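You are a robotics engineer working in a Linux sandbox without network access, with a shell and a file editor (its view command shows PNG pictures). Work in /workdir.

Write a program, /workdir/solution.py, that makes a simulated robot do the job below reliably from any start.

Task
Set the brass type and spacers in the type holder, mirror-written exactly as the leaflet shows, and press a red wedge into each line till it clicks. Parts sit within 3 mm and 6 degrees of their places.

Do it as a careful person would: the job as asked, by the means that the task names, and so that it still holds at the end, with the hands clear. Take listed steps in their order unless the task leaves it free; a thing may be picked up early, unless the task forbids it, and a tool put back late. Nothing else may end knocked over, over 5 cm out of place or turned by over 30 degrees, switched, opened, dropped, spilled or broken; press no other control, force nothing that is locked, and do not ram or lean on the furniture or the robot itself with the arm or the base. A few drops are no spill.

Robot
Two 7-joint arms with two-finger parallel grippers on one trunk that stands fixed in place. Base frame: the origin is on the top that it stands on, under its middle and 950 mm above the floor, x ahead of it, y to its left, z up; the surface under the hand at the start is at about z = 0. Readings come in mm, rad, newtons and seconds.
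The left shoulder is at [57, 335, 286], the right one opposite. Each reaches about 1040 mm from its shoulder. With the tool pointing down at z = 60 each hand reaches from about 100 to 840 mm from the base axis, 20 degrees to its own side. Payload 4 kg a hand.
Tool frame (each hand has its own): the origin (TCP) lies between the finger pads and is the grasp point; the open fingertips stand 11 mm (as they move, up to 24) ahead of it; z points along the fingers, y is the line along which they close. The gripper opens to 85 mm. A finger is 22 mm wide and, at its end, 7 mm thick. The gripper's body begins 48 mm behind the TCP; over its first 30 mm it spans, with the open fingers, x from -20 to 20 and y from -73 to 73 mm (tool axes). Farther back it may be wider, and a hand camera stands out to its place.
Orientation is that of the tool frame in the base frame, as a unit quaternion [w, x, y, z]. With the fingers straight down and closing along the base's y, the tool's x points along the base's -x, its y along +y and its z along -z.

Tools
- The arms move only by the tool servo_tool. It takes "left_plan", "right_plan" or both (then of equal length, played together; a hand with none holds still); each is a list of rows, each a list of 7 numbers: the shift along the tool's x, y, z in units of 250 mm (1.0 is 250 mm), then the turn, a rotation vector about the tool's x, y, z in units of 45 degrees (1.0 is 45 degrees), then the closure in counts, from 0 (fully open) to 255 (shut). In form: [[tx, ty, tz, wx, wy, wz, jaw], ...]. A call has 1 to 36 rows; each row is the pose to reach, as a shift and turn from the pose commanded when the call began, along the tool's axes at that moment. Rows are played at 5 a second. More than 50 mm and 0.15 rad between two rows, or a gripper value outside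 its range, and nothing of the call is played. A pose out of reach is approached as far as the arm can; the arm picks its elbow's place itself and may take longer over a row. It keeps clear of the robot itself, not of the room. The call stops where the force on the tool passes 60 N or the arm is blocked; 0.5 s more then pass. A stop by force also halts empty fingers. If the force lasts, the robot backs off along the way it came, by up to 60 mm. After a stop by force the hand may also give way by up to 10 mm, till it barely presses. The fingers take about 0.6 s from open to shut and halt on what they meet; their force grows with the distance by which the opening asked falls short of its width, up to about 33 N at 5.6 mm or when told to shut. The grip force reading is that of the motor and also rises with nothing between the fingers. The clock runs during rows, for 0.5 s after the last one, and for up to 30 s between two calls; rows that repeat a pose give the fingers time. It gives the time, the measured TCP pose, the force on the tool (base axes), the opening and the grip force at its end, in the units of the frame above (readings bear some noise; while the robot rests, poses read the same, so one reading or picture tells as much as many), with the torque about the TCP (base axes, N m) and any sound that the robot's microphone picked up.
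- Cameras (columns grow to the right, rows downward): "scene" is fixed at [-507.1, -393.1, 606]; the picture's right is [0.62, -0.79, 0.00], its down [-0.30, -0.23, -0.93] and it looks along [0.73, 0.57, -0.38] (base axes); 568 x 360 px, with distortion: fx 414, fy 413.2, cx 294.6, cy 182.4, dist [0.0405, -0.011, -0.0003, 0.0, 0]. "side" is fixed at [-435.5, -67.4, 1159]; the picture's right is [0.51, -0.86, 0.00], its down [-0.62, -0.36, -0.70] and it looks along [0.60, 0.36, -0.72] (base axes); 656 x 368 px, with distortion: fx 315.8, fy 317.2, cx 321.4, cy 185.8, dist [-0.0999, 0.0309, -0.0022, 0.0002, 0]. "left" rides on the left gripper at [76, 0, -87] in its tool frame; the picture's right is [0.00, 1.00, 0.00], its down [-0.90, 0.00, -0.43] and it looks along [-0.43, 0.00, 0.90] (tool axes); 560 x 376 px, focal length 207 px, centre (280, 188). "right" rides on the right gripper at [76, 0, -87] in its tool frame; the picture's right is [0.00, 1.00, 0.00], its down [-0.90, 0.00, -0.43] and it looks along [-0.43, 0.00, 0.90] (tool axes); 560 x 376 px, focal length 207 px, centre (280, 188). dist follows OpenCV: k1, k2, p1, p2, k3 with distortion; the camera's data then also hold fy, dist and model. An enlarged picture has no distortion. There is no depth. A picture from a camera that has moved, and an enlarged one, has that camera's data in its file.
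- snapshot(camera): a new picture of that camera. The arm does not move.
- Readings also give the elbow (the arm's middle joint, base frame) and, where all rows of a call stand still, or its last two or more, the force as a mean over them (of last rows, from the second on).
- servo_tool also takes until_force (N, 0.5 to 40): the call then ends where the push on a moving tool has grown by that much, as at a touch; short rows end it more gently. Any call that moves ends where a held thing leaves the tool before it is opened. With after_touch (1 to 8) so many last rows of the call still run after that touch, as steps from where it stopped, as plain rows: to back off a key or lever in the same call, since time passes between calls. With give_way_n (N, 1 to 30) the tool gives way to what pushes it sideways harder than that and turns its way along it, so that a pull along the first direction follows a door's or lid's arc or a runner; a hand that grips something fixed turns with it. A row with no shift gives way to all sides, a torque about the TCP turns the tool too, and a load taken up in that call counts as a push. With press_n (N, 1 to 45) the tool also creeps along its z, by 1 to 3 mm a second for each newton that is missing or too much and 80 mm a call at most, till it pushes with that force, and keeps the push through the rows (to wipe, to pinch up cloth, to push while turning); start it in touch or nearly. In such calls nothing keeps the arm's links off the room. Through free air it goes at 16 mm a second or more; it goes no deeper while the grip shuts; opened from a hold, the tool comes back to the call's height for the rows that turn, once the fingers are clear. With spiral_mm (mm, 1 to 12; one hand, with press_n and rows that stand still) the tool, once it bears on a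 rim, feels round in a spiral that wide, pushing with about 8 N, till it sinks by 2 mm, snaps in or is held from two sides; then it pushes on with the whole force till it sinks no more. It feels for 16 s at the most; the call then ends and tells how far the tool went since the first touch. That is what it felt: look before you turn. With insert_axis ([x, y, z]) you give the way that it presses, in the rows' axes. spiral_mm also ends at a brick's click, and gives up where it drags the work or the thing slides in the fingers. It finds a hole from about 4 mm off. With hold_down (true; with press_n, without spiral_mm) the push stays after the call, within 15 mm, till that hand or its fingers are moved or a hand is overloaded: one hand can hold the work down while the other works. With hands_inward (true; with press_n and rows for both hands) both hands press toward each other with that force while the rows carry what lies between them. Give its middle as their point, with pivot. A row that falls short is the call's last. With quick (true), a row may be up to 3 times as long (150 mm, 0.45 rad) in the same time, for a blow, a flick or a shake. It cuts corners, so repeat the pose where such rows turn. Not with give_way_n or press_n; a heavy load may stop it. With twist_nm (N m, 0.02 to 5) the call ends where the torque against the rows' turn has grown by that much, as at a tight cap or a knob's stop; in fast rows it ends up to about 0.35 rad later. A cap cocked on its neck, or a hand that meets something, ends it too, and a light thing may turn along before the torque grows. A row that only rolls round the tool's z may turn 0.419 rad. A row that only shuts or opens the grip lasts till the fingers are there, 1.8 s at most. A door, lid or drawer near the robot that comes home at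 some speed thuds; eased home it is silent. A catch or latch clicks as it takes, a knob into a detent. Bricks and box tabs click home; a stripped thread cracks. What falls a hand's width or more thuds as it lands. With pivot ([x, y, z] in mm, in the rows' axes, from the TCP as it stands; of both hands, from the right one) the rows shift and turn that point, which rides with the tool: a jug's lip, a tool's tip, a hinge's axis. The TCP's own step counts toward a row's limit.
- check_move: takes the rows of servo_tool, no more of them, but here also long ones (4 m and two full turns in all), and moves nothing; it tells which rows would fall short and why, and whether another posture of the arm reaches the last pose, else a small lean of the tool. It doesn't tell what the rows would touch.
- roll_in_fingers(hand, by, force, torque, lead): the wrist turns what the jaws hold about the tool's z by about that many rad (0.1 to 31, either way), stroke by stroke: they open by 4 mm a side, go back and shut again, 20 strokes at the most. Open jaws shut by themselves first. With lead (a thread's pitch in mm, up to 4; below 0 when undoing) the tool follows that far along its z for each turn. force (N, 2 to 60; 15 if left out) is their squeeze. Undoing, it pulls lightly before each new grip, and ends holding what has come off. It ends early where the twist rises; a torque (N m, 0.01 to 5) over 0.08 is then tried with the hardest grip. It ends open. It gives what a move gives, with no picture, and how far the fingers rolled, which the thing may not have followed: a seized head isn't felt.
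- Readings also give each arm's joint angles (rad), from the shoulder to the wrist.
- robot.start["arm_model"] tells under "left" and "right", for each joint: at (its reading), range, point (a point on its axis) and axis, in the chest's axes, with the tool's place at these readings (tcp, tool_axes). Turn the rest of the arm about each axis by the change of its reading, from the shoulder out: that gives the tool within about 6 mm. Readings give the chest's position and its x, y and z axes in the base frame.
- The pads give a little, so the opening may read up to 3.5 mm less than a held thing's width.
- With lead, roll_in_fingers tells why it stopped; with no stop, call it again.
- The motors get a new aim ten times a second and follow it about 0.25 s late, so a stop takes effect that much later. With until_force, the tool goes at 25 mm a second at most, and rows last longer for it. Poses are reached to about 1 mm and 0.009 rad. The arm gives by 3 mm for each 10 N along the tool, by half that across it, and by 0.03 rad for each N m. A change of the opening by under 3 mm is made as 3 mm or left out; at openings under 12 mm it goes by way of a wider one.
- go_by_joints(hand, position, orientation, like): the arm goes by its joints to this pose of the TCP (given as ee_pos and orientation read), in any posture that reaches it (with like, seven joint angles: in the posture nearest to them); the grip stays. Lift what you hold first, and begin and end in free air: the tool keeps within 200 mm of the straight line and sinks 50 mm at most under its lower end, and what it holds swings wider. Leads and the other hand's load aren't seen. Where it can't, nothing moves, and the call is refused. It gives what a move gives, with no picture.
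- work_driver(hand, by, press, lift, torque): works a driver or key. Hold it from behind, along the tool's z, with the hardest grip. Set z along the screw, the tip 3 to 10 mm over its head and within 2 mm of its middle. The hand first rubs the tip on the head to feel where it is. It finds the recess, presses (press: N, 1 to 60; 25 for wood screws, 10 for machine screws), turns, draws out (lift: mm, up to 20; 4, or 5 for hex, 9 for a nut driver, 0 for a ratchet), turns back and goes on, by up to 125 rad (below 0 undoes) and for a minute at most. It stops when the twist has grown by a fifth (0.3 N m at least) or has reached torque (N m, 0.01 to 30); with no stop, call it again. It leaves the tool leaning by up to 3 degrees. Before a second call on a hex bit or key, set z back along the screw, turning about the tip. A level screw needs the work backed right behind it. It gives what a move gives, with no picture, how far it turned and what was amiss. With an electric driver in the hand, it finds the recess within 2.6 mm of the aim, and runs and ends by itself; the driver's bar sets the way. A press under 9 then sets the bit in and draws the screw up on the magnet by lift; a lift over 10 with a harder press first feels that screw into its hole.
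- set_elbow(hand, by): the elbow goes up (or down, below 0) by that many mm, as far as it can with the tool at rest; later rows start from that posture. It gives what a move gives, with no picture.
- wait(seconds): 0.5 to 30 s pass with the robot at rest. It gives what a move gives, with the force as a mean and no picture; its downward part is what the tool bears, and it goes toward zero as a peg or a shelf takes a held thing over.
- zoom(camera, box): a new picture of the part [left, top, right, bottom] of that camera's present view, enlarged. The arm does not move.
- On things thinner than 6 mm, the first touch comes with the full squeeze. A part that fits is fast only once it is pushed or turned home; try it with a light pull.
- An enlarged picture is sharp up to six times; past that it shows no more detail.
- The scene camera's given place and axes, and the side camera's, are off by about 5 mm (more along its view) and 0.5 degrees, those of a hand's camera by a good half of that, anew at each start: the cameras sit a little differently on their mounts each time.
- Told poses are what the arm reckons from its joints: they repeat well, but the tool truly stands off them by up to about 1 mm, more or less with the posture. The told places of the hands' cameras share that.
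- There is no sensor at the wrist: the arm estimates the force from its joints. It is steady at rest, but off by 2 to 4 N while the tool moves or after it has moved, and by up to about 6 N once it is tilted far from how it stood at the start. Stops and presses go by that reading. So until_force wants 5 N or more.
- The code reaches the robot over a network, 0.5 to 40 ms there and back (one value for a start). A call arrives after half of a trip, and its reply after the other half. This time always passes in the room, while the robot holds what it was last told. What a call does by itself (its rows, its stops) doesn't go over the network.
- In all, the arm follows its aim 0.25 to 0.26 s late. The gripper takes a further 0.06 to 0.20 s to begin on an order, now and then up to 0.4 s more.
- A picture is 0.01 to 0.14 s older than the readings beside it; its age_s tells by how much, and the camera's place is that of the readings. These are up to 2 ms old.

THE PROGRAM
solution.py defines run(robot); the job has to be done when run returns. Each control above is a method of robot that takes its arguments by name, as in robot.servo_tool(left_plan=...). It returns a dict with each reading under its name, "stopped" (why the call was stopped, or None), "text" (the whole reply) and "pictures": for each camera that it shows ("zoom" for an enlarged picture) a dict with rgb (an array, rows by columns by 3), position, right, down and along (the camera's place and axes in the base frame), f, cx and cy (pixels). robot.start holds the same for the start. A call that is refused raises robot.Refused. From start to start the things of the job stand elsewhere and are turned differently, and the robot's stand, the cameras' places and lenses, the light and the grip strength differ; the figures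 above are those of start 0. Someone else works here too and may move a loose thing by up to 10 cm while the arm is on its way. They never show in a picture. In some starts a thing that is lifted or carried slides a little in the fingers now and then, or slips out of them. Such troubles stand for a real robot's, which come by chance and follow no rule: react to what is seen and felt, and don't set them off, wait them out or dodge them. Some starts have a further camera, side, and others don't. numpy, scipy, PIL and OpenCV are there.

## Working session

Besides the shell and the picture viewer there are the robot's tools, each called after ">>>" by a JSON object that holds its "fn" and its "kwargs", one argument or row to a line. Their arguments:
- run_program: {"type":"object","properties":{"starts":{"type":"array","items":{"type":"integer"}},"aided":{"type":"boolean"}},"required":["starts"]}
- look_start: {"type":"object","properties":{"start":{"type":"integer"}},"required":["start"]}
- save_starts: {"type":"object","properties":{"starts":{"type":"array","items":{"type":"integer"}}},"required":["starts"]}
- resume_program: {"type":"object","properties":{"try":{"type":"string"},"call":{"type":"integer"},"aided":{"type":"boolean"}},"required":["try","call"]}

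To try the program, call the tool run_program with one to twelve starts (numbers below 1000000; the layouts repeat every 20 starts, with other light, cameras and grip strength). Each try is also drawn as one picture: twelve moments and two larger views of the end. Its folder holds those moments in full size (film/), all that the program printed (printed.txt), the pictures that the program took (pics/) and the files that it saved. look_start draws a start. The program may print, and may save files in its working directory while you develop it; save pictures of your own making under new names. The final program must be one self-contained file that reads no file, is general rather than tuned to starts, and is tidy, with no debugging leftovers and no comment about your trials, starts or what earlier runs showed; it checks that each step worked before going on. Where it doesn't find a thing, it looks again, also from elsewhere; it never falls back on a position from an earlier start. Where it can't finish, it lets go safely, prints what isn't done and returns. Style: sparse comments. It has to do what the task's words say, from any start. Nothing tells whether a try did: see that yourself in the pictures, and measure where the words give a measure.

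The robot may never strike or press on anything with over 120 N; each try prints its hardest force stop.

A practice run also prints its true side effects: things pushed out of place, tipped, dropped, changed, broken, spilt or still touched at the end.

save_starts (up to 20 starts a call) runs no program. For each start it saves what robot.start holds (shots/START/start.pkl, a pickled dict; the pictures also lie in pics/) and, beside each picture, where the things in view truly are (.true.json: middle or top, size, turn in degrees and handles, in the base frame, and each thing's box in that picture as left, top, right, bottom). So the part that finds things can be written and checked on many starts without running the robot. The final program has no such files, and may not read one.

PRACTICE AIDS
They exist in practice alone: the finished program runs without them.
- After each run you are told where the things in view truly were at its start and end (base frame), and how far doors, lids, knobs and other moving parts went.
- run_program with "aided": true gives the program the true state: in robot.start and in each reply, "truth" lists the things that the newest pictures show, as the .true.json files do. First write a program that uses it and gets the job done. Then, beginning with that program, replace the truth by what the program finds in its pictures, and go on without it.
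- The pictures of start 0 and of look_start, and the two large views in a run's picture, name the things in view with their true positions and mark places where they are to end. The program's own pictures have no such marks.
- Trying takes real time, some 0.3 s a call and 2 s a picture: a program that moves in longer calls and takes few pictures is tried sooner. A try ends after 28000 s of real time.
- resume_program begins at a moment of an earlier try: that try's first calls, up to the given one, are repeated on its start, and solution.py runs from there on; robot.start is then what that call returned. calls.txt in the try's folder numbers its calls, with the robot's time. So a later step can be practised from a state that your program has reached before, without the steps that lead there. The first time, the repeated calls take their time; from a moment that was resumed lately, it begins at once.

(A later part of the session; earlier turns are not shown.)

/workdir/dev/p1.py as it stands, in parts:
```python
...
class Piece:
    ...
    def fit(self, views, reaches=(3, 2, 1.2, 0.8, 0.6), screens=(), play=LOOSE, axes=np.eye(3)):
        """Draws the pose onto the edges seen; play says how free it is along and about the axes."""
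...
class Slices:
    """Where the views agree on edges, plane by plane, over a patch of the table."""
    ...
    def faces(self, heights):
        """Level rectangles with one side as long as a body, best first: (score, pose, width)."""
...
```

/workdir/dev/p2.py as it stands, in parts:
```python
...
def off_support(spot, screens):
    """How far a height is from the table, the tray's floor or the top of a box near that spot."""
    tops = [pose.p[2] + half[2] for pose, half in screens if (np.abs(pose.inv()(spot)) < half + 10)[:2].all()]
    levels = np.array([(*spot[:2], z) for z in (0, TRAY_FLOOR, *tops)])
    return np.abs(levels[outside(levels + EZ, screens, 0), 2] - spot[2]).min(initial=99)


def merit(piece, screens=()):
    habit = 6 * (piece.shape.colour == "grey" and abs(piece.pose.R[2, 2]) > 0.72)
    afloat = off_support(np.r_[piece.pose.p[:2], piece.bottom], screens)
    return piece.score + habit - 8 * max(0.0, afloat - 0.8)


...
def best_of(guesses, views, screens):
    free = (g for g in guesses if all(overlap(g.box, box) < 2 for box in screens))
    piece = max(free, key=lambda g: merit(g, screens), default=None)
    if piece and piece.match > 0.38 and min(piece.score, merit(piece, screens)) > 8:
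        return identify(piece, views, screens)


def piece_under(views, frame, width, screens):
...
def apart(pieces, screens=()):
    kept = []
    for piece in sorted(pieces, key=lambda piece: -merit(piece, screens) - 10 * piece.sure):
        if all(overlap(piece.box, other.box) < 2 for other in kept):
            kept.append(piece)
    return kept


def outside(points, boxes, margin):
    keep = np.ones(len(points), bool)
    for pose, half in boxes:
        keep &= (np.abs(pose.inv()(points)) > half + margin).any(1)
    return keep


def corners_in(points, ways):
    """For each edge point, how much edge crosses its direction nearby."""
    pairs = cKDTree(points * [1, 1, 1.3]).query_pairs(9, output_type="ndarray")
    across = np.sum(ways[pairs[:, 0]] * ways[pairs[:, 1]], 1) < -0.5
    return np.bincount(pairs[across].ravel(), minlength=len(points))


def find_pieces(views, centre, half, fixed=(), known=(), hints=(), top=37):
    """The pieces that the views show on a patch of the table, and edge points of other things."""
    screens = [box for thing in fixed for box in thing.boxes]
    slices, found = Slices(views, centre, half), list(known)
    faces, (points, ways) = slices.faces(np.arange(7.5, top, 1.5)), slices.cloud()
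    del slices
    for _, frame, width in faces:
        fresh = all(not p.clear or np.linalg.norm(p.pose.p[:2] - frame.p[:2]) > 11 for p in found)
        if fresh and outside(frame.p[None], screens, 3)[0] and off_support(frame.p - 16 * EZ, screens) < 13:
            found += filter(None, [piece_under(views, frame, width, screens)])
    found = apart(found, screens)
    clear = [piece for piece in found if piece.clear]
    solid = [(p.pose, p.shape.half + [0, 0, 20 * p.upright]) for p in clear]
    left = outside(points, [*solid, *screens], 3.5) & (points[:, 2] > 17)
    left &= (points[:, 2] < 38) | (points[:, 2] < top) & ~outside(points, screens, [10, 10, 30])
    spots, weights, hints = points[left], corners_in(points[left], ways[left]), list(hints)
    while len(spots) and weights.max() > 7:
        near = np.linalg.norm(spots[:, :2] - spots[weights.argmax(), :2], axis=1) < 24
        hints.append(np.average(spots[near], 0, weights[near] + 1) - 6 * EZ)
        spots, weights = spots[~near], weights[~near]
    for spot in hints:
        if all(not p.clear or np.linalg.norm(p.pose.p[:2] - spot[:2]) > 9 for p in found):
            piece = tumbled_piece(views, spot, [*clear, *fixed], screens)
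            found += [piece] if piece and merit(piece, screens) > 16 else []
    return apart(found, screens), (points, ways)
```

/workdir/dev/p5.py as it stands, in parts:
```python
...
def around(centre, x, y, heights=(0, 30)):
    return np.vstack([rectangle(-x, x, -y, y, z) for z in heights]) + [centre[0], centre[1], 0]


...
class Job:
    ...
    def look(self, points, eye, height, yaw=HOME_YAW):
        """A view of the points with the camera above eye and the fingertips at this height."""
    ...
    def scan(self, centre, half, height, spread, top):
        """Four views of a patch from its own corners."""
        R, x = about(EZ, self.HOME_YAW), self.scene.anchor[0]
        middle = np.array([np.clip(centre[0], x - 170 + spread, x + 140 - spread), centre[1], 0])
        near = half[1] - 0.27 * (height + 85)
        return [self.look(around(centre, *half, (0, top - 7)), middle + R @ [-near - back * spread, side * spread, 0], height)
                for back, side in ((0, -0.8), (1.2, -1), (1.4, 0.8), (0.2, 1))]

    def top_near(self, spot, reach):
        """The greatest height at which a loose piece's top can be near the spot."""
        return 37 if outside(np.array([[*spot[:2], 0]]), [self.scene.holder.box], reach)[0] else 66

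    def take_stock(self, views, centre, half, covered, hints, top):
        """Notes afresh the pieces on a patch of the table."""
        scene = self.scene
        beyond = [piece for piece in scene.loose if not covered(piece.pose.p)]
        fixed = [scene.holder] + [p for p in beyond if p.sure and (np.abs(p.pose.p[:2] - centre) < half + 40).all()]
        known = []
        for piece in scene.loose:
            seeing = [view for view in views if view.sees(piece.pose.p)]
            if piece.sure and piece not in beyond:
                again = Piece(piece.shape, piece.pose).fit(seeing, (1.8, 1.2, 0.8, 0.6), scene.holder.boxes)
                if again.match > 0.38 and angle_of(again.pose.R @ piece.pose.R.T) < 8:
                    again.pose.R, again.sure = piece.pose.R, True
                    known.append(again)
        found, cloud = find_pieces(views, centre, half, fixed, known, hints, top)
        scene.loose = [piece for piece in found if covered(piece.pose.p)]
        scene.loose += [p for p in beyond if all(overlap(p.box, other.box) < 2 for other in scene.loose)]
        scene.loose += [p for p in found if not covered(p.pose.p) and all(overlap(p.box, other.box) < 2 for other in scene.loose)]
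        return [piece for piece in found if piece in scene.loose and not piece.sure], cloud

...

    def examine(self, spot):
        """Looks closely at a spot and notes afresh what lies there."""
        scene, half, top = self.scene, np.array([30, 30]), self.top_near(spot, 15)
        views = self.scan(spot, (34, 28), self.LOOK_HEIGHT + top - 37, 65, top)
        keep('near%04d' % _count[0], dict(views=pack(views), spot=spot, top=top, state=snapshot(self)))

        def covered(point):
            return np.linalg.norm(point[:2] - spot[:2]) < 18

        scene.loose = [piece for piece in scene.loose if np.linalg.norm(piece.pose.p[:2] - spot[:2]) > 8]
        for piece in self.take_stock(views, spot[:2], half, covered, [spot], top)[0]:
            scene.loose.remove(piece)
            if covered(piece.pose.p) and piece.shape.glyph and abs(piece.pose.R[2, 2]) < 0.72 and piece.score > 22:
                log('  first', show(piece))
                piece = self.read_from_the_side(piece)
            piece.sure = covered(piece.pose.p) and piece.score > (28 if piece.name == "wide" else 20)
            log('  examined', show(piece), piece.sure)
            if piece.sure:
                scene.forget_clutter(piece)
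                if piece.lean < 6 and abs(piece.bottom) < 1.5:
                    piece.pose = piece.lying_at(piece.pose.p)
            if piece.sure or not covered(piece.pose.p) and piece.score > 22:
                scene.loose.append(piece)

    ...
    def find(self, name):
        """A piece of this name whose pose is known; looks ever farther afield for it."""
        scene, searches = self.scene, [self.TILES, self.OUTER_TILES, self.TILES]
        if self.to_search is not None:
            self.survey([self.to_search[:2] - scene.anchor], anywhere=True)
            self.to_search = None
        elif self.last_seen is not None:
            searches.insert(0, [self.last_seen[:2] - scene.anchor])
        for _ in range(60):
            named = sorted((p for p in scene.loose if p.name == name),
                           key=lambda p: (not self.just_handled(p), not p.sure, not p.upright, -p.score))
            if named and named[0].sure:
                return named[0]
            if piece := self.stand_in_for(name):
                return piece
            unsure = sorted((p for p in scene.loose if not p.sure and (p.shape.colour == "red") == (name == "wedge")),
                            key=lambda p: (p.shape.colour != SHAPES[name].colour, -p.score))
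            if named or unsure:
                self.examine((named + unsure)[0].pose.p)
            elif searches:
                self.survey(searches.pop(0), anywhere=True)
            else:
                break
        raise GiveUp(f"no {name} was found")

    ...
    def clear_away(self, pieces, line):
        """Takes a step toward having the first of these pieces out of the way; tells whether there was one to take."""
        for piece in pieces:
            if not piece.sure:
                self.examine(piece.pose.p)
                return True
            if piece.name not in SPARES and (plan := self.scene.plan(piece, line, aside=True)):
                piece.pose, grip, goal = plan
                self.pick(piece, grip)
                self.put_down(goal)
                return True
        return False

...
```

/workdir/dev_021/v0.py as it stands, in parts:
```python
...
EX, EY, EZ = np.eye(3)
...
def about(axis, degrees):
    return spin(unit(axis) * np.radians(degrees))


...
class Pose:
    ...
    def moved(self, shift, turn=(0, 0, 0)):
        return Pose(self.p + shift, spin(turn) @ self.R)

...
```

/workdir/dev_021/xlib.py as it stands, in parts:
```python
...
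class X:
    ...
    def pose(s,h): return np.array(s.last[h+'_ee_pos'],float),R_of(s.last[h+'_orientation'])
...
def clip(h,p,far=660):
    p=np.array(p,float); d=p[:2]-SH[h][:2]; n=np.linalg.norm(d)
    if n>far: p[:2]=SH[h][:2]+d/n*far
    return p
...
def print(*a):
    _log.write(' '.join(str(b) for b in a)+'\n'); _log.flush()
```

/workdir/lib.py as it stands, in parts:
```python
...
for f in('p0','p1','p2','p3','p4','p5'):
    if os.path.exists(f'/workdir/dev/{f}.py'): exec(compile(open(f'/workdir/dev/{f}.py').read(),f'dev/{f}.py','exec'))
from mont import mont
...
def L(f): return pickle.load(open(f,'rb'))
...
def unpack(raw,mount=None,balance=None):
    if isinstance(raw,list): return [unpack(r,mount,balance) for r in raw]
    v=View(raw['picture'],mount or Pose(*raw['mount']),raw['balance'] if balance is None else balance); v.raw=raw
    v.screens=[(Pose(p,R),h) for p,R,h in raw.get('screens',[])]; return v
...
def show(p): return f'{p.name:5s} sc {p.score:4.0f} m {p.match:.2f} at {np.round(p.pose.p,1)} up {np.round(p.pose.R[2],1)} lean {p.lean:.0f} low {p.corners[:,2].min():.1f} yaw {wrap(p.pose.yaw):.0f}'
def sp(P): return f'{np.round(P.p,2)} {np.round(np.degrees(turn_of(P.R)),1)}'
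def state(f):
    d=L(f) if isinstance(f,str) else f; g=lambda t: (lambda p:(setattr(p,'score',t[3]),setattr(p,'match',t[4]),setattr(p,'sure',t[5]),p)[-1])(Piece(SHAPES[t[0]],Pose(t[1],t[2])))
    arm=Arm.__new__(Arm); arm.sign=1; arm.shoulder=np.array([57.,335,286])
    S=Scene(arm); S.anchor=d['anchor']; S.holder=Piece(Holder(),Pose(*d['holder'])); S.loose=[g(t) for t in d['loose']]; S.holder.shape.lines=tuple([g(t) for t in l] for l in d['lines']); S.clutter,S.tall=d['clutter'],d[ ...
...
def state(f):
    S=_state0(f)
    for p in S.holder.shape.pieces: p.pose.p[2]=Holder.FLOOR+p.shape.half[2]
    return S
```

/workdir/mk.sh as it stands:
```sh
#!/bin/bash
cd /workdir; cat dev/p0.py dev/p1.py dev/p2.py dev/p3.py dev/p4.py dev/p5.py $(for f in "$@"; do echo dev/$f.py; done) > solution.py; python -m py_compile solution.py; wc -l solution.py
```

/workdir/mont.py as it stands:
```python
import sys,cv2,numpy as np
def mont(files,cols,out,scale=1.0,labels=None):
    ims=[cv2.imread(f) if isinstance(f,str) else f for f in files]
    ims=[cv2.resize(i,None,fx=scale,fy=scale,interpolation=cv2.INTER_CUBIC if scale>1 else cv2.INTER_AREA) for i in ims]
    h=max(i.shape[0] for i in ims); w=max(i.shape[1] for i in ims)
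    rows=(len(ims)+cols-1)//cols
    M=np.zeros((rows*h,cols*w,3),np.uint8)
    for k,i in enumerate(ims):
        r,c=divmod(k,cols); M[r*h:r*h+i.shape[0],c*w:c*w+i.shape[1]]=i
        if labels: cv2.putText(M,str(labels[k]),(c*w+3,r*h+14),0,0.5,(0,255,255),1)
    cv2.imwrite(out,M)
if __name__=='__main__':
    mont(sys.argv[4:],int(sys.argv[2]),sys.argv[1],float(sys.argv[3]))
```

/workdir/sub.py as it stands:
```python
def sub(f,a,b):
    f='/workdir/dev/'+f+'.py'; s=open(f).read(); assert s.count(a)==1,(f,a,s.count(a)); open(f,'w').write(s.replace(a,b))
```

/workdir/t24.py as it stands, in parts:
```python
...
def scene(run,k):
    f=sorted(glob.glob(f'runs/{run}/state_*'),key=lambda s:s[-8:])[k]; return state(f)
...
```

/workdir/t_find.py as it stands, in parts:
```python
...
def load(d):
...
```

View /workdir/runs/024_start67/film.png

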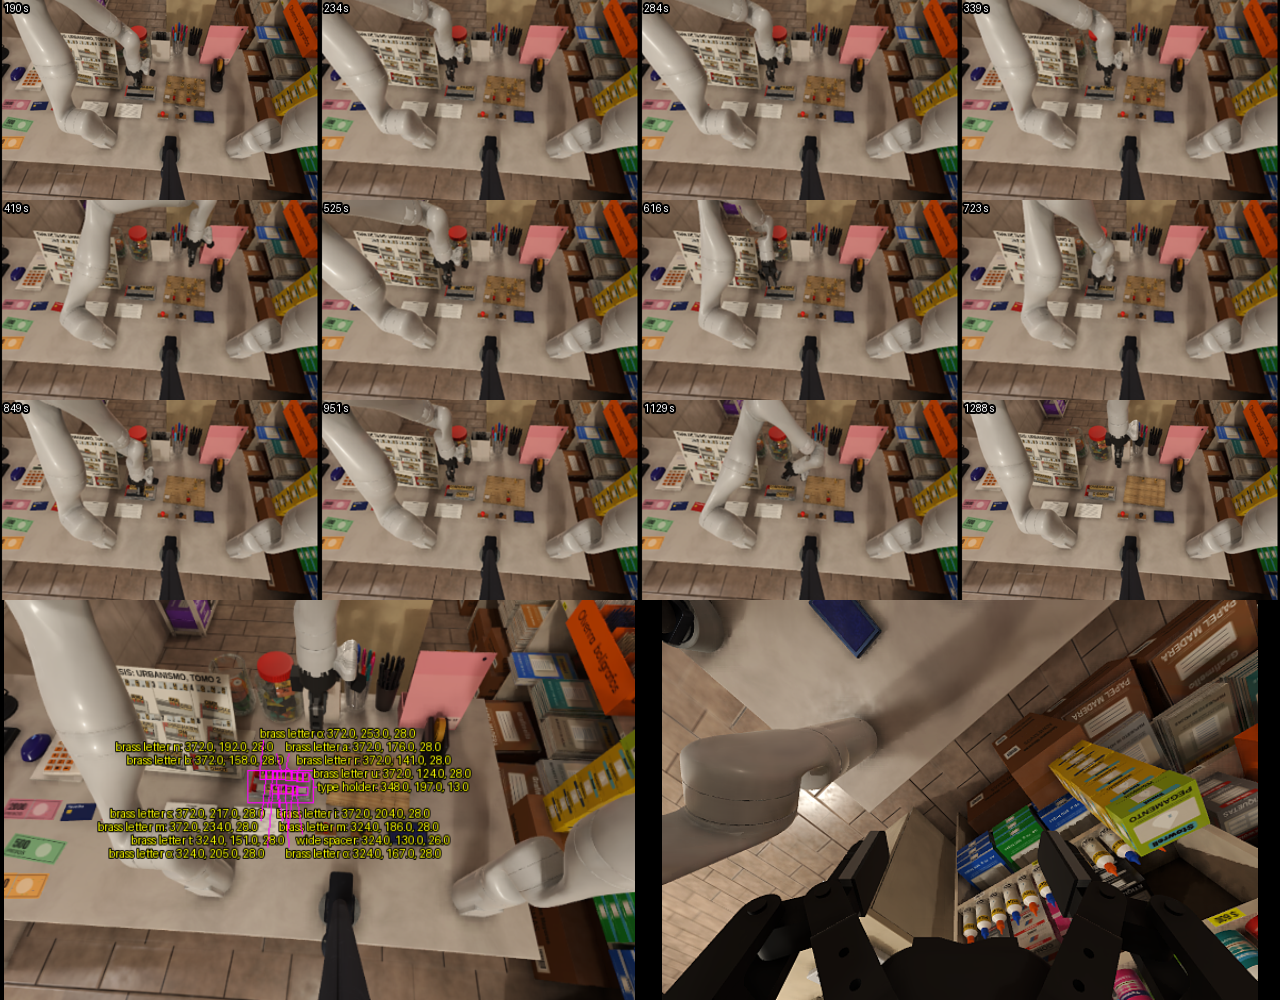

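```bash
cd /workdir; python - <<'E'
from sub import sub
sub('p5','''        self.scene.loose.remove(piece)
        self.last_seen = self.to_search = piece.pose.p + shift
''','''        piece.pose, piece.sure = piece.pose.moved(shift), False
        self.last_seen = piece.pose.p
''')
E
sed -n 19,36p runs/024_start67/log.txt | cut -c1-150; sed -n 182,215p runs/024_start67/log.txt | cut -c1-150; cp -r dev dev_024; ./mk.sh dbg
```

```text
[179 265] ===== I
[192 298] channel 0.74 0.67 [0.24 0.09 0.02] [-0.  0.  0.]
[192 298]   still N 0.64 [ 0.28  0.26 -0.  ] [-0.  -0.   0.1]
[192 308]   found I sc 55 m 0.61 at [373.2 246.9  21.2] up [ 1. -0.  0.] lean 1 low 16.5 yaw 90
[217 528]   examined wide sc 45 m 0.59 at [323.1  33.3  19.5] up [ 0. -0.  1.] lean 1 low 9.3 yaw 86 True
[225 616]   examined wide sc 48 m 0.60 at [ 355.3 -169.6   19.4] up [ 0. -0.  1.] lean 1 low 9.2 yaw 86 True
[233 688]   examined thin sc 39 m 0.65 at [267.3 -25.8  10.3] up [ 0. -0.  1.] lean 0 low 0.3 yaw 163 True
[278 785] channel 0.70 0.70 [-0.04 -0.03  0.06] [-0.  0. -0.]
[278 785]   still N 0.58 [0.27 0.08 0.  ] [ 0.   0.  -0.2]
[278 863]   found I sc 63 m 0.64 at [373.2 247.   21.4] up [ 1. -0.  0.] lean 1 low 16.7 yaw 90
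[278 863]   found wedge sc 48 m 0.60 at [316.4 -92.6  16.3] up [-1.  0.  0.] lean 1 low 9.8 yaw -166
[278 863]   found wedge sc 46 m 0.72 at [320.1  -6.8  20.5] up [0. 0. 1.] lean 1 low 9.7 yaw -93
[278 863]   found A sc 18 m 0.47 at [211.1  30.8  10.4] up [1.  0.1 0. ] lean 3 low 0.7 yaw -0
[340 1315] channel 0.73 0.68 [-0.23 -0.27 -0.  ] [-0.  0. -0.]
[340 1315]   still N 0.62 [ 0.22  0.27 -0.  ] [-0.  -0.   0.4]
[340 1411]   found I sc 56 m 0.58 at [373.1 246.7  21.4] up [ 1. -0.  0.] lean 1 low 16.8 yaw 90
[349 1565]   first I sc 68 m 0.65 at [373.3 246.8  21.4] up [ 1. -0.  0.] lean 3 low 16.4 yaw 89
[351 1633]   examined I sc 72 m 0.65 at [373.3 246.8  21.4] up [-1.  0.  0.] lean 2 low 16.5 yaw -91 True
[594 3026] ===== thin
[607 3051] channel 0.66 0.62 [-0.06 -0.15  0.03] [-0.  0.  0.]
[607 3051]   still O 0.71 [ 0.23 -0.14  0.  ] [-0.  -0.   0.1]
[607 3095]   found wide sc 27 m 0.46 at [238.9 283.9  15.9] up [ 0.3 -0.3  0.9] lean 26 low -0.5 yaw -79
[607 3095]   found thin sc 33 m 0.62 at [325.4 254.7  22.1] up [ 1.  -0.1  0. ] lean 5 low 17.0 yaw 89
[607 3095]   found thin sc 23 m 0.49 at [261.8 259.9   3.6] up [ 1.  -0.   0.1] lean 6 low -1.5 yaw 180
[607 3095]   found wide sc 18 m 0.42 at [400.9 284.   37.9] up [0.  0.6 0.8] lean 38 low 23.6 yaw -2
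[616 3205]   examined thin sc 35 m 0.64 at [325.3 254.3  22.1] up [ 1.  -0.   0.1] lean 5 low 17.1 yaw 89 True
[616 3206] plan thin 170.34 ('[2.91 5.21 0.  ] [ 53.7 -89.3 -89.3]', 45, 29.0, np.True_) [475.   207.     3.85] [-11.8 -89.4 -11.8]
[618 3248] hover thin sc 21 m 0.56 at [326.8 254.8  22.1] up [ 1.  -0.   0.1] lean 5 low 17.1 yaw 93 shift [1.45 0.52 0.  ] 3.62
[621 3261] closed 19.70 20.00 -0.20 [ 0.55 -0.26  0.27] [-0.1  2.1  0.3]
[624 3289] hold 0.49 0.49 [-0.12 -0.07  0.1 ] [ 0.  -0.  -0.4] across 0.17 gap 19.70
[627 3301] put [ 0.23 -0.36  3.26] [-1.9  3.1  1.4]
[629 3306] ===== thin
[638 3331]   examined thin sc 29 m 0.55 at [476.5 209.4   4.4] up [1.  0.  0.1] lean 6 low -0.4 yaw -17 True
[638 3331] plan thin 120.42 ('[0.15 0.   1.  ] [ 127.3    0.  -127.3]', 77, 30.0, np.True_) [475.   162.     3.85] [ 58.1 -75.7  58.1]
[640 3354] hover thin sc 47 m 0.76 at [475.9 209.7   3.8] up [ 1.  0. -0.] lean 0 low -0.0 yaw -18 shift [-0.62  0.28 -0.  ] -0.52
[643 3361] closed 20.90 21.00 0.00 [-0.1   0.05 -0.  ] [0.3 1.3 0.4]
[646 3379] hold 0.64 0.64 [-0.35 -0.06 -0.52] [-0.  -2.2  0. ] across 0.62 gap 20.90
[648 3386] put [ 0.79 -0.04 -0.39] [-0.6  1.8  3. ]
[650 3391] ===== thin
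[659 3424]   examined thin sc 28 m 0.55 at [474.4 162.4   4.9] up [1.  0.  0.1] lean 4 low 0.4 yaw 75 True
[659 3425] plan thin 55.56 ('[ 6.18  0.   -1.33] [169.1   0.  -61.6]', 34, 30.0, np.True_) [475. 207.  10.] [  -0.   -0. -105.]
[662 3467] hover thin sc 23 m 0.53 at [473.9 161.7   3.9] up [ 1.  0. -0.] lean 0 low 0.0 yaw 75 shift [-0.48 -0.7   0.  ] 0.46
[665 3475] closed 20.90 21.00 0.00 [0.1  0.66 0.04] [-2.9  2.3  1.9]
[670 3523] hold 0.50 0.50 [ 0.08 -0.01 -0.31] [-0.  -0.9 -0. ] across 0.32 gap 20.90
[672 3532] put [0.53 0.11 0.38] [-2.4  1.5  3.9]
[674 3541] ===== thin
[683 3567]   examined thin sc 36 m 0.63 at [475.9 207.4  10.5] up [0. 0. 1.] lean 1 low 0.4 yaw 75 True
[683 3568] plan thin 7.14 ('[-8.35  0.    0.5 ] [180.   0.   0.]', 59, 29.0, np.True_) None
[685 3583] hover thin sc 29 m 0.60 at [476.1 207.8  10. ] up [-0. -0.  1.] lean 0 low 0.0 yaw -105 shift [0.17 0.34 0.  ] -0.29
[688 3591] closed 20.90 21.00 0.00 [-0.32 -0.39  0.3 ] [-0.4  2.5  1.5]
[692 3611] hold 0.81 0.81 [ 0.02  0.28 -0.01] [-0.  1.  0.] across 0.28 gap 20.90
[692 3611] channel 0.67 0.61 [0.28 0.19 0.01] [ 0.   0.  -0.1]
1869 solution.py
```

```bash
cd /workdir; grep -h "mount" runs/021*/log.txt | cut -c1-220; ls runs/024_start67 | grep -E "near|survey"; cat > t30.py <<'E'
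from lib import *
d='runs/024_start67'
for f in sys.argv[1:]:
    s=L(f'{d}/{f}.pkl'); S=state(s['state']); V=unpack(s['views'])
    I=[p for p in S.loose if p.name=='I' and p.pose.p[1]>200]
    print(f,s['spot'],[show(p) for p in I])
    if not I: continue
    I=I[0]
    screens=S.holder.boxes
    p=Piece(I.shape,I.pose).fit(V,(2,1.2,.8,.6),screens); print(show(p), merit(p,screens))
    sl=Slices(V,s['spot'][:2],np.array([30,30]))
    for sc,fr,w in sl.faces(np.arange(7.5,s['top'],1.5))[:6]:
        q=piece_under(V,fr,w,screens)
        print(round(sc,2),sp(fr),w, outside(fr.p[None],screens,3)[0], off_support(fr.p-16*EZ,screens), q and show(q))
    for v in V: print(v.pose.p)
E
python t30.py $(ls runs/024_start67 | grep near | sed -n 2p | cut -d. -f1)
```

```text
[22 84] mount [-0.08 -0.55 -5.17] [0.2 0.1 0.2] holder [318.2  143.39   0.  ] [ -0.1   0.1 -95.2] match 0.87 [np.float64(0.91), np.float64(0.82), np.float64(0.91), np.float64(0.85), np.float64(0.89), np.float64(0.83), np
[21 81] mount [-0.56  0.9   2.62] [-0.1  0.2 -0.3] holder [299.21 189.95   0.  ] [ -0.1   0.1 -89.9] match 0.89 [np.float64(0.9), np.float64(0.91), np.float64(0.91), np.float64(0.86), np.float64(0.89), np.float64(0.87), 
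[22 86] mount [0.14 1.19 0.88] [-0.  -0.2  0.3] holder [357.1  241.77   0.  ] [ -0.1   0.  -91.8] match 0.89 [np.float64(0.91), np.float64(0.9), np.float64(0.87), np.float64(0.91), np.float64(0.86), np.float64(0.87), np.
[21 79] mount [ 1.28 -0.9   5.12] [0.  0.4 0.2] holder [373.79 189.08   0.  ] [ -0.    0.2 -87.5] match 0.87 [np.float64(0.86), np.float64(0.91), np.float64(0.9), np.float64(0.84), np.float64(0.89), np.float64(0.88), np.
[22 88] mount [ 1.33  0.55 -7.29] [0.1 0.  0. ] holder [315.81 243.3   -0.  ] [  0.1   0.1 -94.9] match 0.86 [np.float64(0.84), np.float64(0.91), np.float64(0.82), np.float64(0.9), np.float64(0.83), np.float64(0.9), np.f
[21 80] mount [1.86 2.23 5.78] [-0.1 -0.   0.1] holder [348.82 196.15   0.  ] [  0.    0.1 -90.2] match 0.87 [np.float64(0.89), np.float64(0.88), np.float64(0.91), np.float64(0.79), np.float64(0.87), np.float64(0.88), np
near0173.pkl
near0201.pkl
near0209.pkl
near0217.pkl
near0225.pkl
near0233.pkl
near0287.pkl
near0295.pkl
near0349.pkl
near0372.pkl
near0398.pkl
near0464.pkl
near0590.pkl
near0616.pkl
near0638.pkl
near0659.pkl
near0683.pkl
near0735.pkl
near0759.pkl
survey0160.pkl
survey0188.pkl
survey0274.pkl
survey0336.pkl
survey0577.pkl
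survey0603.pkl
near0201 [373.23 246.94  21.18] ['I     sc   55 m 0.61 at [373.2 246.9  21.2] up [ 1. -0.  0.] lean 1 low 16.5 yaw 90']
I     sc   68 m 0.64 at [373.2 246.7  21.5] up [ 1. -0.  0.] lean 2 low 16.7 yaw 89 67.50931326928999
0.81 [373.23 246.24  27.  ] [0. 0. 0.] 21.0 True 5.112988708770452 None
0.81 [373.23 266.54  27.  ] [ 0.  0. 90.] 19.599999999999998 True 5.112988708770452 None
0.62 [374.63 267.94  21.  ] [ 0.  0. 90.] 15.399999999999999 True 11.112988708770452 None
0.53 [373.23 243.44  33.  ] [0. 0. 0.] 16.799999999999997 True 0.8870112912295482 None
0.51 [371.83 249.04  21.  ] [ 0.  0. 90.] 22.4 True 11.112988708770452 None
0.49 [371.13 264.44  33.  ] [0. 0. 0.] 19.599999999999998 True 0.8870112912295482 None
[423.95 139.76 239.67]
[436.46 139.76 239.38]
[319.65 140.35 240.07]
[306.65 140.24 240.57]
```

```bash
cd /workdir; python - <<'E'
from sub import sub
sub('p2','''def find_pieces(views, centre, half, fixed=(), known=(), hints=(), top=37):''','''def find_pieces(views, centre, half, fixed=(), known=(), guesses=(), top=37):''')
sub('p2','''    found = apart(found, screens)
    clear =''','''    refitted = [Piece(guess.shape, guess.pose).fit(views, (2.0, 1.2, 0.8), screens) for guess in guesses]
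    found = apart([*found, *filter(None, [best_of(refitted, views, screens)])], screens)
    clear =''')
sub('p2','''corners_in(points[left], ways[left]), list(hints)''','''corners_in(points[left], ways[left]), [guess.pose.p for guess in guesses]''')
sub('p5','''def take_stock(self, views, centre, half, covered, hints, top):''','''def take_stock(self, views, centre, half, covered, guesses, top):''')
sub('p5','''fixed, known, hints, top)''','''fixed, known, guesses, top)''')
sub('p5','''    def examine(self, spot):
        """Looks closely at a spot and notes afresh what lies there."""
        scene, half, top = self.scene, np.array([30, 30]), self.top_near(spot, 15)
''','''    def examine(self, guess):
        """Looks closely at where a piece seems to be and notes afresh what lies there."""
        scene, spot, half = self.scene, guess.pose.p, np.array([30, 30])
        top = self.top_near(spot, 15)
''')
sub('p5','''covered, [spot], top)[0]''','''covered, [guess], top)[0]''')
sub('p5','''self.examine((named + unsure)[0].pose.p)''','''self.examine((named + unsure)[0])''')
sub('p5','''self.examine(piece.pose.p)''','''self.examine(piece)''')
sub('p5','''        """Four views of a patch from its own corners."""
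        R, x = about(EZ, self.HOME_YAW), self.scene.anchor[0]
        middle = np.array([np.clip(centre[0], x - 170 + spread, x + 140 - spread), centre[1], 0])
        near = half[1] - 0.27 * (height + 85)
        return [self.look(around(centre, *half, (0, top - 7)), middle + R @ [-near - back * spread, side * spread, 0], height)
                for back, side in ((0, -0.8), (1.2, -1), (1.4, 0.8), (0.2, 1))]
''','''        """Four views of a patch from its corners; near the tall things, two of them with the hand turned round."""
        x, y = self.scene.anchor
        middle = np.array([np.clip(centre[0], x - 170 + spread, x + 140 - spread), centre[1], 0])
        near, points = half[1] - 0.27 * (height + 85), around(centre, *half, (0, top - 7))
        corners = (90, 0, -0.8), (90, 1.2, -1), (90, 1.4, 0.8), (90, 0.2, 1)
        if centre[1] - near - 1.3 * spread > y - 90:
            corners = (270, 1.2, -1), (270, 1, 0.8), *corners[1:3]
        return [self.look(points, middle + about(EZ, yaw) @ [-near - back * spread, side * spread, 0], height, yaw)
                for yaw, back, side in corners]
''')
E
ls runs/02[1234]*/near*.pkl | wc -l
cat > t31.py <<'E'
import sys
dev=sys.argv[1]
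src=open('lib.py').read().replace('/workdir/dev/',f'/workdir/{dev}/')
exec(src)
out={}
for f in sorted(glob.glob('runs/02[1234]*/near*.pkl'))[::2]:
    s=L(f); S=state(s['state']); V=unpack(s['views']); spot=s['spot']
    g=min(S.loose,key=lambda p:np.linalg.norm(p.pose.p-spot))
    fixed=[S.holder]+[p for p in S.loose if p.sure and np.linalg.norm(p.pose.p[:2]-spot[:2])>=18 and (np.abs(p.pose.p[:2]-spot[:2])<70).all()]
    found,_=find_pieces(V,spot[:2],np.array([30,30]),fixed,[],[g] if dev=='dev' else [spot],s['top'])
    out[f]=(show(g),[(p.name,p.pose.p,p.pose.R[2],p.score,show(p)) for p in found if np.linalg.norm(p.pose.p[:2]-spot[:2])<18 and p.score>(28 if p.name=='wide' else 20)])
    pickle.dump(out,open(f'/tmp/near_{dev}.pkl','wb'))
E
(python t31.py dev > /tmp/a.txt 2>&1 &); timeout 570 python t31.py dev_024; cat /tmp/a.txt
```

```text
252
```

```bash
cd /workdir; sleep 20; pgrep -f t31.py; cat > t32.py <<'E'
import pickle,numpy as np
a=pickle.load(open('/tmp/near_dev_024.pkl','rb')); b=pickle.load(open('/tmp/near_dev.pkl','rb'))
print(len(a),len(b))
for f in a:
    if f not in b: continue
    A,B=a[f][1],b[f][1]
    same=len(A)==len(B) and all(x[0]==y[0] and np.linalg.norm(x[1]-y[1])<1.5 and np.abs(np.abs(x[2])-np.abs(y[2])).max()<.2 for x,y in zip(A,B))
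    if not same: print(f[5:],'\n  G',a[f][0],'\n  old',[x[4] for x in A],'\n  new',[x[4] for x in B])
E
python t32.py | cut -c1-220
```

```text
4797
64 68
021_start63/near0150.pkl 
  G N     sc   68 m 0.69 at [333.  183.5  28.3] up [-0.9 -0.  -0.5] lean 27 low 16.3 yaw 176 
  old ['E     sc   64 m 0.70 at [333.2 183.4  28.4] up [ 0.9  0.  -0.5] lean 29 low 16.8 yaw -5'] 
  new ['N     sc   52 m 0.61 at [333.1 183.4  28.4] up [ 0.9  0.  -0.4] lean 27 low 16.7 yaw -4']
022_start41/near0165.pkl 
  G T     sc   62 m 0.68 at [321.8 226.1  28.2] up [ 0.9 -0.5 -0. ] lean 29 low 16.9 yaw -90 
  old ['T     sc   54 m 0.62 at [321.8 225.8  28.7] up [ 0.9  0.  -0.5] lean 30 low 16.7 yaw -180'] 
  new ['N     sc   56 m 0.61 at [321.6 226.1  28.1] up [-0.9 -0.  -0.5] lean 30 low 16.0 yaw -1']
```

```bash
cd /workdir; pkill -f t31.py; python t32.py | cut -c1-200 | tail -n +10; sed -i "s#runs/02\[1234\]\*/near\*.pkl'))\[::2\]#runs/024*/near*.pkl'))#" t31.py; (python t31.py dev > /tmp/a.txt 2>&1 &); timeout 500 python t31.py dev_024; sleep 20; python t32.py | cut -c1-200
```

```text
19 19
024_start67/near0201.pkl 
  G I     sc   55 m 0.61 at [373.2 246.9  21.2] up [ 1. -0.  0.] lean 1 low 16.5 yaw 90 
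  old [] 
  new ['I     sc   68 m 0.65 at [373.2 246.6  21.6] up [ 1. -0.  0.] lean 2 low 16.7 yaw 89']
024_start67/near0287.pkl 
  G I     sc   63 m 0.64 at [373.2 247.   21.4] up [ 1. -0.  0.] lean 1 low 16.7 yaw 90 
  old [] 
  new ['I     sc   61 m 0.60 at [373.1 246.8  21.5] up [ 1. -0.  0.] lean 2 low 16.5 yaw 89']
```

```bash
cd /workdir; ./mk.sh dbg; cp -r dev dev_025; df -h . | tail -1
```

```text
1874 solution.py
/dev/vda        252G   13G   69G  16% /
```

>>> {"fn": "run_program", "kwargs": {
  "starts": [58,68,70,71,72,73]
}}

```text
start 58: the program ran to its end; ended at 850 s after 541 calls; force stops 0; side effects: none; picture: runs/025_start58/film.png
truly, at the start (base frame, mm): type holder middle [357.0, 145.0, 13.0], turned -84.0 degrees; brass letter u middle [354.0, -21.0, 21.0], turned -132.0 degrees; brass letter r middle [398.0, -215.0, 21.0], turned -90.0 degrees; brass letter b middle [309.0, -20.0, 21.0], turned -60.0 degrees; brass letter a middle [251.0, -2.0, 11.0], turned 90.0 degrees; brass letter n middle [399.0, -130.0, 21.0], turned 100.0 degrees; brass letter i middle [356.0, -167.0, 21.0], turned -121.0 degrees; brass letter s middle [406.0, -13.0, 21.0], turned 79.0 degrees; brass letter m middle [445.0, -215.0, 21.0], turned -90.0 degrees; brass letter o middle [456.0, -52.0, 21.0], turned -179.0 degrees; wide spacer middle [351.0, -215.0, 19.0], turned -90.0 degrees; brass letter t middle [350.0, 21.0, 12.0], turned 73.0 degrees; brass letter o middle [313.0, -92.0, 21.0], turned 61.0 degrees; brass letter m middle [274.0, 33.0, 12.0], turned -13.0 degrees; brass letter o middle [398.0, -175.0, 21.0], turned -90.0 degrees; thin spacer middle [309.0, -221.0, 19.0], turned -64.0 degrees
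truly, at the end (base frame, mm): type holder middle [357.0, 145.0, 13.0], turned -84.0 degrees; brass letter u middle [389.0, 76.0, 28.0], turned -84.0 degrees; brass letter r middle [386.0, 93.0, 28.0], turned -84.0 degrees; brass letter b middle [385.0, 110.0, 28.0], turned -84.0 degrees; brass letter a middle [383.0, 127.0, 28.0], turned -84.0 degrees; brass letter n middle [381.0, 143.0, 28.0], turned 96.0 degrees; brass letter i middle [380.0, 155.0, 28.0], turned 96.0 degrees; brass letter s middle [378.0, 168.0, 28.0], turned -84.0 degrees; brass letter m middle [377.0, 185.0, 28.0], turned -84.0 degrees; brass letter o middle [374.0, 204.0, 28.0], turned 96.0 degrees; wide spacer middle [327.0, 194.0, 26.0], turned -84.0 degrees; brass letter t middle [338.0, 97.0, 28.0], turned -84.0 degrees; brass letter o middle [332.0, 151.0, 28.0], turned 96.0 degrees; brass letter m middle [334.0, 132.0, 28.0], turned -84.0 degrees; brass letter o middle [336.0, 113.0, 28.0], turned -84.0 degrees; thin spacer middle [331.0, 164.0, 26.0], turned -84.0 degrees
Both lines are set and their wedges have clicked.

start 68: the program ran to its end; ended at 991 s after 646 calls; force stops 0; side effects: none; picture: runs/025_start68/film.png
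truly, at the start (base frame, mm): type holder middle [294.0, 96.0, 13.0], turned -92.0 degrees; brass letter u middle [209.0, -122.0, 8.0], turned 176.0 degrees; brass letter r middle [348.0, -265.0, 21.0], turned -90.0 degrees; brass letter b middle [410.0, -23.0, 12.0], turned -95.0 degrees; brass letter a middle [394.0, -99.0, 21.0], turned 113.0 degrees; brass letter n middle [348.0, -105.0, 21.0], turned -90.0 degrees; brass letter i middle [200.0, -44.0, 5.0], turned 96.0 degrees; brass letter s middle [323.0, -28.0, 12.0], turned 91.0 degrees; brass letter m middle [395.0, -265.0, 21.0], turned -90.0 degrees; brass letter o middle [404.0, -190.0, 21.0], turned 66.0 degrees; wide spacer middle [301.0, -265.0, 19.0], turned -90.0 degrees; brass letter t middle [301.0, -105.0, 21.0], turned -90.0 degrees; brass letter o middle [348.0, -185.0, 21.0], turned -90.0 degrees; brass letter m middle [348.0, -65.0, 21.0], turned -90.0 degrees; brass letter o middle [348.0, -225.0, 21.0], turned -90.0 degrees; thin spacer middle [301.0, -225.0, 19.0], turned -90.0 degrees
truly, at the end (base frame, mm): type holder middle [294.0, 96.0, 13.0], turned -92.0 degrees; brass letter u middle [316.0, 23.0, 28.0], turned -92.0 degrees; brass letter r middle [316.0, 39.0, 28.0], turned -92.0 degrees; brass letter b middle [317.0, 56.0, 28.0], turned -92.0 degrees; brass letter a middle [317.0, 74.0, 28.0], turned -92.0 degrees; brass letter n middle [317.0, 90.0, 28.0], turned -92.0 degrees; brass letter i middle [318.0, 102.0, 28.0], turned 88.0 degrees; brass letter s middle [318.0, 115.0, 28.0], turned -92.0 degrees; brass letter m middle [319.0, 132.0, 28.0], turned -92.0 degrees; brass letter o middle [268.0, 67.0, 28.0], turned 88.0 degrees; wide spacer middle [267.0, 29.0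, 26.0], turned -92.0 degrees; brass letter t middle [268.0, 50.0, 28.0], turned -92.0 degrees; brass letter o middle [270.0, 105.0, 28.0], turned -92.0 degrees; brass letter m middle [269.0, 86.0, 28.0], turned -92.0 degrees; brass letter o middle [319.0, 151.0, 28.0], turned -92.0 degrees; thin spacer middle [270.0, 118.0, 26.0], turned -92.0 degrees
Both lines are set and their wedges have clicked.

start 70: the program ran to its end; ended at 860 s after 573 calls; force stops 0; side effects: none; picture: runs/025_start70/film.png
truly, at the start (base frame, mm): type holder middle [350.0, 140.0, 13.0], turned -90.0 degrees; brass letter u middle [392.0, -52.0, 21.0], turned -25.0 degrees; brass letter r middle [398.0, -215.0, 21.0], turned -90.0 degrees; brass letter b middle [445.0, -55.0, 21.0], turned -90.0 degrees; brass letter a middle [264.0, -117.0, 12.0], turned 8.0 degrees; brass letter n middle [416.0, 23.0, 12.0], turned -60.0 degrees; brass letter i middle [445.0, -135.0, 21.0], turned -90.0 degrees; brass letter s middle [351.0, -15.0, 21.0], turned -90.0 degrees; brass letter m middle [445.0, -215.0, 21.0], turned -90.0 degrees; brass letter o middle [453.0, 30.0, 12.0], turned -1.0 degrees; wide spacer middle [296.0, -219.0, 19.0], turned -101.0 degrees; brass letter t middle [358.0, -169.0, 21.0], turned -147.0 degrees; brass letter o middle [247.0, -52.0, 9.0], turned -153.0 degrees; brass letter m middle [398.0, -15.0, 21.0], turned -90.0 degrees; brass letter o middle [346.0, -46.0, 21.0], turned 90.0 degrees; thin spacer middle [350.0, -127.0, 19.0], turned -9.0 degrees
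truly, at the end (base frame, mm): type holder middle [350.0, 140.0, 13.0], turned -90.0 degrees; brass letter u middle [374.0, 68.0, 28.0], turned -90.0 degrees; brass letter r middle [374.0, 84.0, 28.0], turned -90.0 degrees; brass letter b middle [374.0, 101.0, 28.0], turned -90.0 degrees; brass letter a middle [374.0, 119.0, 28.0], turned -90.0 degrees; brass letter n middle [374.0, 135.0, 28.0], turned -90.0 degrees; brass letter i middle [374.0, 147.0, 28.0], turned -90.0 degrees; brass letter s middle [374.0, 160.0, 28.0], turned -90.0 degrees; brass letter m middle [374.0, 177.0, 28.0], turned -90.0 degrees; brass letter o middle [326.0, 110.0, 28.0], turned -90.0 degrees; wide spacer middle [326.0, 73.0, 26.0], turned -90.0 degrees; brass letter t middle [326.0, 94.0, 28.0], turned -90.0 degrees; brass letter o middle [326.0, 148.0, 28.0], turned -90.0 degrees; brass letter m middle [326.0, 129.0, 28.0], turned -90.0 degrees; brass letter o middle [374.0, 196.0, 28.0], turned 90.0 degrees; thin spacer middle [326.0, 161.0, 26.0], turned -90.0 degrees
Both lines are set and their wedges have clicked.

start 71: the program ran to its end; ended at 976 s after 651 calls; force stops 0; side effects: none; picture: runs/025_start71/film.png
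truly, at the start (base frame, mm): type holder middle [291.0, 143.0, 13.0], turned -95.0 degrees; brass letter u middle [302.0, -95.0, 21.0], turned -90.0 degrees; brass letter r middle [389.0, -131.0, 21.0], turned 31.0 degrees; brass letter b middle [396.0, -55.0, 21.0], turned -90.0 degrees; brass letter a middle [395.0, -15.0, 21.0], turned -90.0 degrees; brass letter n middle [349.0, -55.0, 21.0], turned -90.0 degrees; brass letter i middle [256.0, -182.0, 21.0], turned 1.0 degrees; brass letter s middle [302.0, -15.0, 21.0], turned -90.0 degrees; brass letter m middle [396.0, -215.0, 21.0], turned -90.0 degrees; brass letter o middle [349.0, -95.0, 21.0], turned -90.0 degrees; wide spacer middle [306.0, -138.0, 19.0], turned 7.0 degrees; brass letter t middle [302.0, -55.0, 21.0], turned -90.0 degrees; brass letter o middle [299.0, 22.0, 12.0], turned -121.0 degrees; brass letter m middle [348.0, -15.0, 21.0], turned -90.0 degrees; brass letter o middle [259.0, -100.0, 21.0], turned 123.0 degrees; thin spacer middle [349.0, 19.0, 10.0], turned 89.0 degrees
truly, at the end (base frame, mm): type holder middle [291.0, 143.0, 13.0], turned -95.0 degrees; brass letter u middle [309.0, 69.0, 28.0], turned -95.0 degrees; brass letter r middle [310.0, 86.0, 28.0], turned -95.0 degrees; brass letter b middle [312.0, 103.0, 28.0], turned -95.0 degrees; brass letter a middle [313.0, 120.0, 28.0], turned -95.0 degrees; brass letter n middle [315.0, 137.0, 28.0], turned -95.0 degrees; brass letter i middle [316.0, 149.0, 28.0], turned -95.0 degrees; brass letter s middle [317.0, 161.0, 28.0], turned -95.0 degrees; brass letter m middle [318.0, 179.0, 28.0], turned -95.0 degrees; brass letter o middle [268.0, 154.0, 28.0], turned -95.0 degrees; wide spacer middle [272.0, 198.0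, 26.0], turned -95.0 degrees; brass letter t middle [263.0, 99.0, 28.0], turned -95.0 degrees; brass letter o middle [265.0, 116.0, 28.0], turned -95.0 degrees; brass letter m middle [266.0, 135.0, 28.0], turned -95.0 degrees; brass letter o middle [320.0, 197.0, 28.0], turned 85.0 degrees; thin spacer middle [269.0, 167.0, 26.0], turned 85.0 degrees
Both lines are set and their wedges have clicked.

start 72: the program ran to its end; ended at 968 s after 642 calls; force stops 0; side effects: none; picture: runs/025_start72/film.png
truly, at the start (base frame, mm): type holder middle [350.0, 190.0, 13.0], turned -90.0 degrees; brass letter u middle [352.0, -45.0, 21.0], turned -90.0 degrees; brass letter r middle [399.0, -165.0, 21.0], turned -90.0 degrees; brass letter b middle [313.0, 74.0, 12.0], turned -176.0 degrees; brass letter a middle [392.0, -6.0, 21.0], turned -136.0 degrees; brass letter n middle [299.0, -41.0, 21.0], turned -37.0 degrees; brass letter i middle [356.0, -123.0, 21.0], turned 74.0 degrees; brass letter s middle [266.0, 28.0, 12.0], turned -88.0 degrees; brass letter m middle [446.0, -165.0, 21.0], turned -90.0 degrees; brass letter o middle [308.0, -162.0, 21.0], turned -148.0 degrees; wide spacer middle [352.0, -165.0, 19.0], turned -90.0 degrees; brass letter t middle [276.0, 76.0, 12.0], turned -107.0 degrees; brass letter o middle [399.0, -85.0, 21.0], turned -90.0 degrees; brass letter m middle [399.0, 35.0, 21.0], turned -90.0 degrees; brass letter o middle [451.0, -89.0, 21.0], turned -10.0 degrees; thin spacer middle [301.0, -87.0, 19.0], turned -163.0 degrees
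truly, at the end (base frame, mm): type holder middle [350.0, 190.0, 13.0], turned -90.0 degrees; brass letter u middle [374.0, 118.0, 28.0], turned -90.0 degrees; brass letter r middle [374.0, 134.0, 28.0], turned -90.0 degrees; brass letter b middle [374.0, 152.0, 28.0], turned -90.0 degrees; brass letter a middle [374.0, 169.0, 28.0], turned -90.0 degrees; brass letter n middle [374.0, 185.0, 28.0], turned -90.0 degrees; brass letter i middle [374.0, 197.0, 28.0], turned 90.0 degrees; brass letter s middle [374.0, 210.0, 28.0], turned -90.0 degrees; brass letter m middle [326.0, 179.0, 28.0], turned -90.0 degrees; brass letter o middle [374.0, 246.0, 28.0], turned -90.0 degrees; wide spacer middle [326.0, 242.0, 26.0], turned -90.0 degrees; brass letter t middle [326.0, 144.0, 28.0], turned -90.0 degrees; brass letter o middle [326.0, 198.0, 28.0], turned -90.0 degrees; brass letter m middle [374.0, 227.0, 28.0], turned -90.0 degrees; brass letter o middle [326.0, 160.0, 28.0], turned -90.0 degrees; thin spacer middle [326.0, 211.0, 26.0], turned 90.0 degrees
Both lines are set and their wedges have clicked.

start 73: the program ran to its end; ended at 913 s after 612 calls; force stops 0; side effects: none; picture: runs/025_start73/film.png
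truly, at the start (base frame, mm): type holder middle [303.0, 191.0, 13.0], turned -89.0 degrees; brass letter u middle [254.0, -24.0, 21.0], turned 104.0 degrees; brass letter r middle [344.0, -61.0, 21.0], turned -88.0 degrees; brass letter b middle [297.0, -87.0, 21.0], turned -92.0 degrees; brass letter a middle [356.0, 78.0, 11.0], turned -2.0 degrees; brass letter n middle [339.0, -10.0, 21.0], turned -89.0 degrees; brass letter i middle [396.0, -24.0, 21.0], turned -78.0 degrees; brass letter s middle [301.0, 25.0, 21.0], turned -90.0 degrees; brass letter m middle [396.0, -175.0, 21.0], turned -90.0 degrees; brass letter o middle [253.0, -173.0, 21.0], turned -24.0 degrees; wide spacer middle [302.0, -175.0, 19.0], turned -90.0 degrees; brass letter t middle [387.0, 20.0, 21.0], turned 156.0 degrees; brass letter o middle [349.0, -95.0, 21.0], turned -90.0 degrees; brass letter m middle [348.0, 25.0, 21.0], turned -90.0 degrees; brass letter o middle [250.0, -100.0, 21.0], turned 20.0 degrees; thin spacer middle [302.0, -135.0, 19.0], turned -90.0 degrees
truly, at the end (base frame, mm): type holder middle [303.0, 191.0, 13.0], turned -89.0 degrees; brass letter u middle [328.0, 119.0, 28.0], turned -89.0 degrees; brass letter r middle [328.0, 136.0, 28.0], turned -89.0 degrees; brass letter b middle [328.0, 153.0, 28.0], turned -89.0 degrees; brass letter a middle [327.0, 170.0, 28.0], turned -89.0 degrees; brass letter n middle [327.0, 187.0, 28.0], turned -89.0 degrees; brass letter i middle [327.0, 199.0, 28.0], turned -89.0 degrees; brass letter s middle [327.0, 211.0, 28.0], turned -89.0 degrees; brass letter m middle [327.0, 229.0, 28.0], turned -89.0 degrees; brass letter o middle [327.0, 248.0, 28.0], turned -89.0 degrees; wide spacer middle [279.0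, 243.0, 26.0], turned -89.0 degrees; brass letter t middle [280.0, 145.0, 28.0], turned -89.0 degrees; brass letter o middle [279.0, 199.0, 28.0], turned -89.0 degrees; brass letter m middle [279.0, 180.0, 28.0], turned -89.0 degrees; brass letter o middle [279.0, 161.0, 28.0], turned -89.0 degrees; thin spacer middle [279.0, 212.0, 26.0], turned -89.0 degrees
Both lines are set and their wedges have clicked.
```

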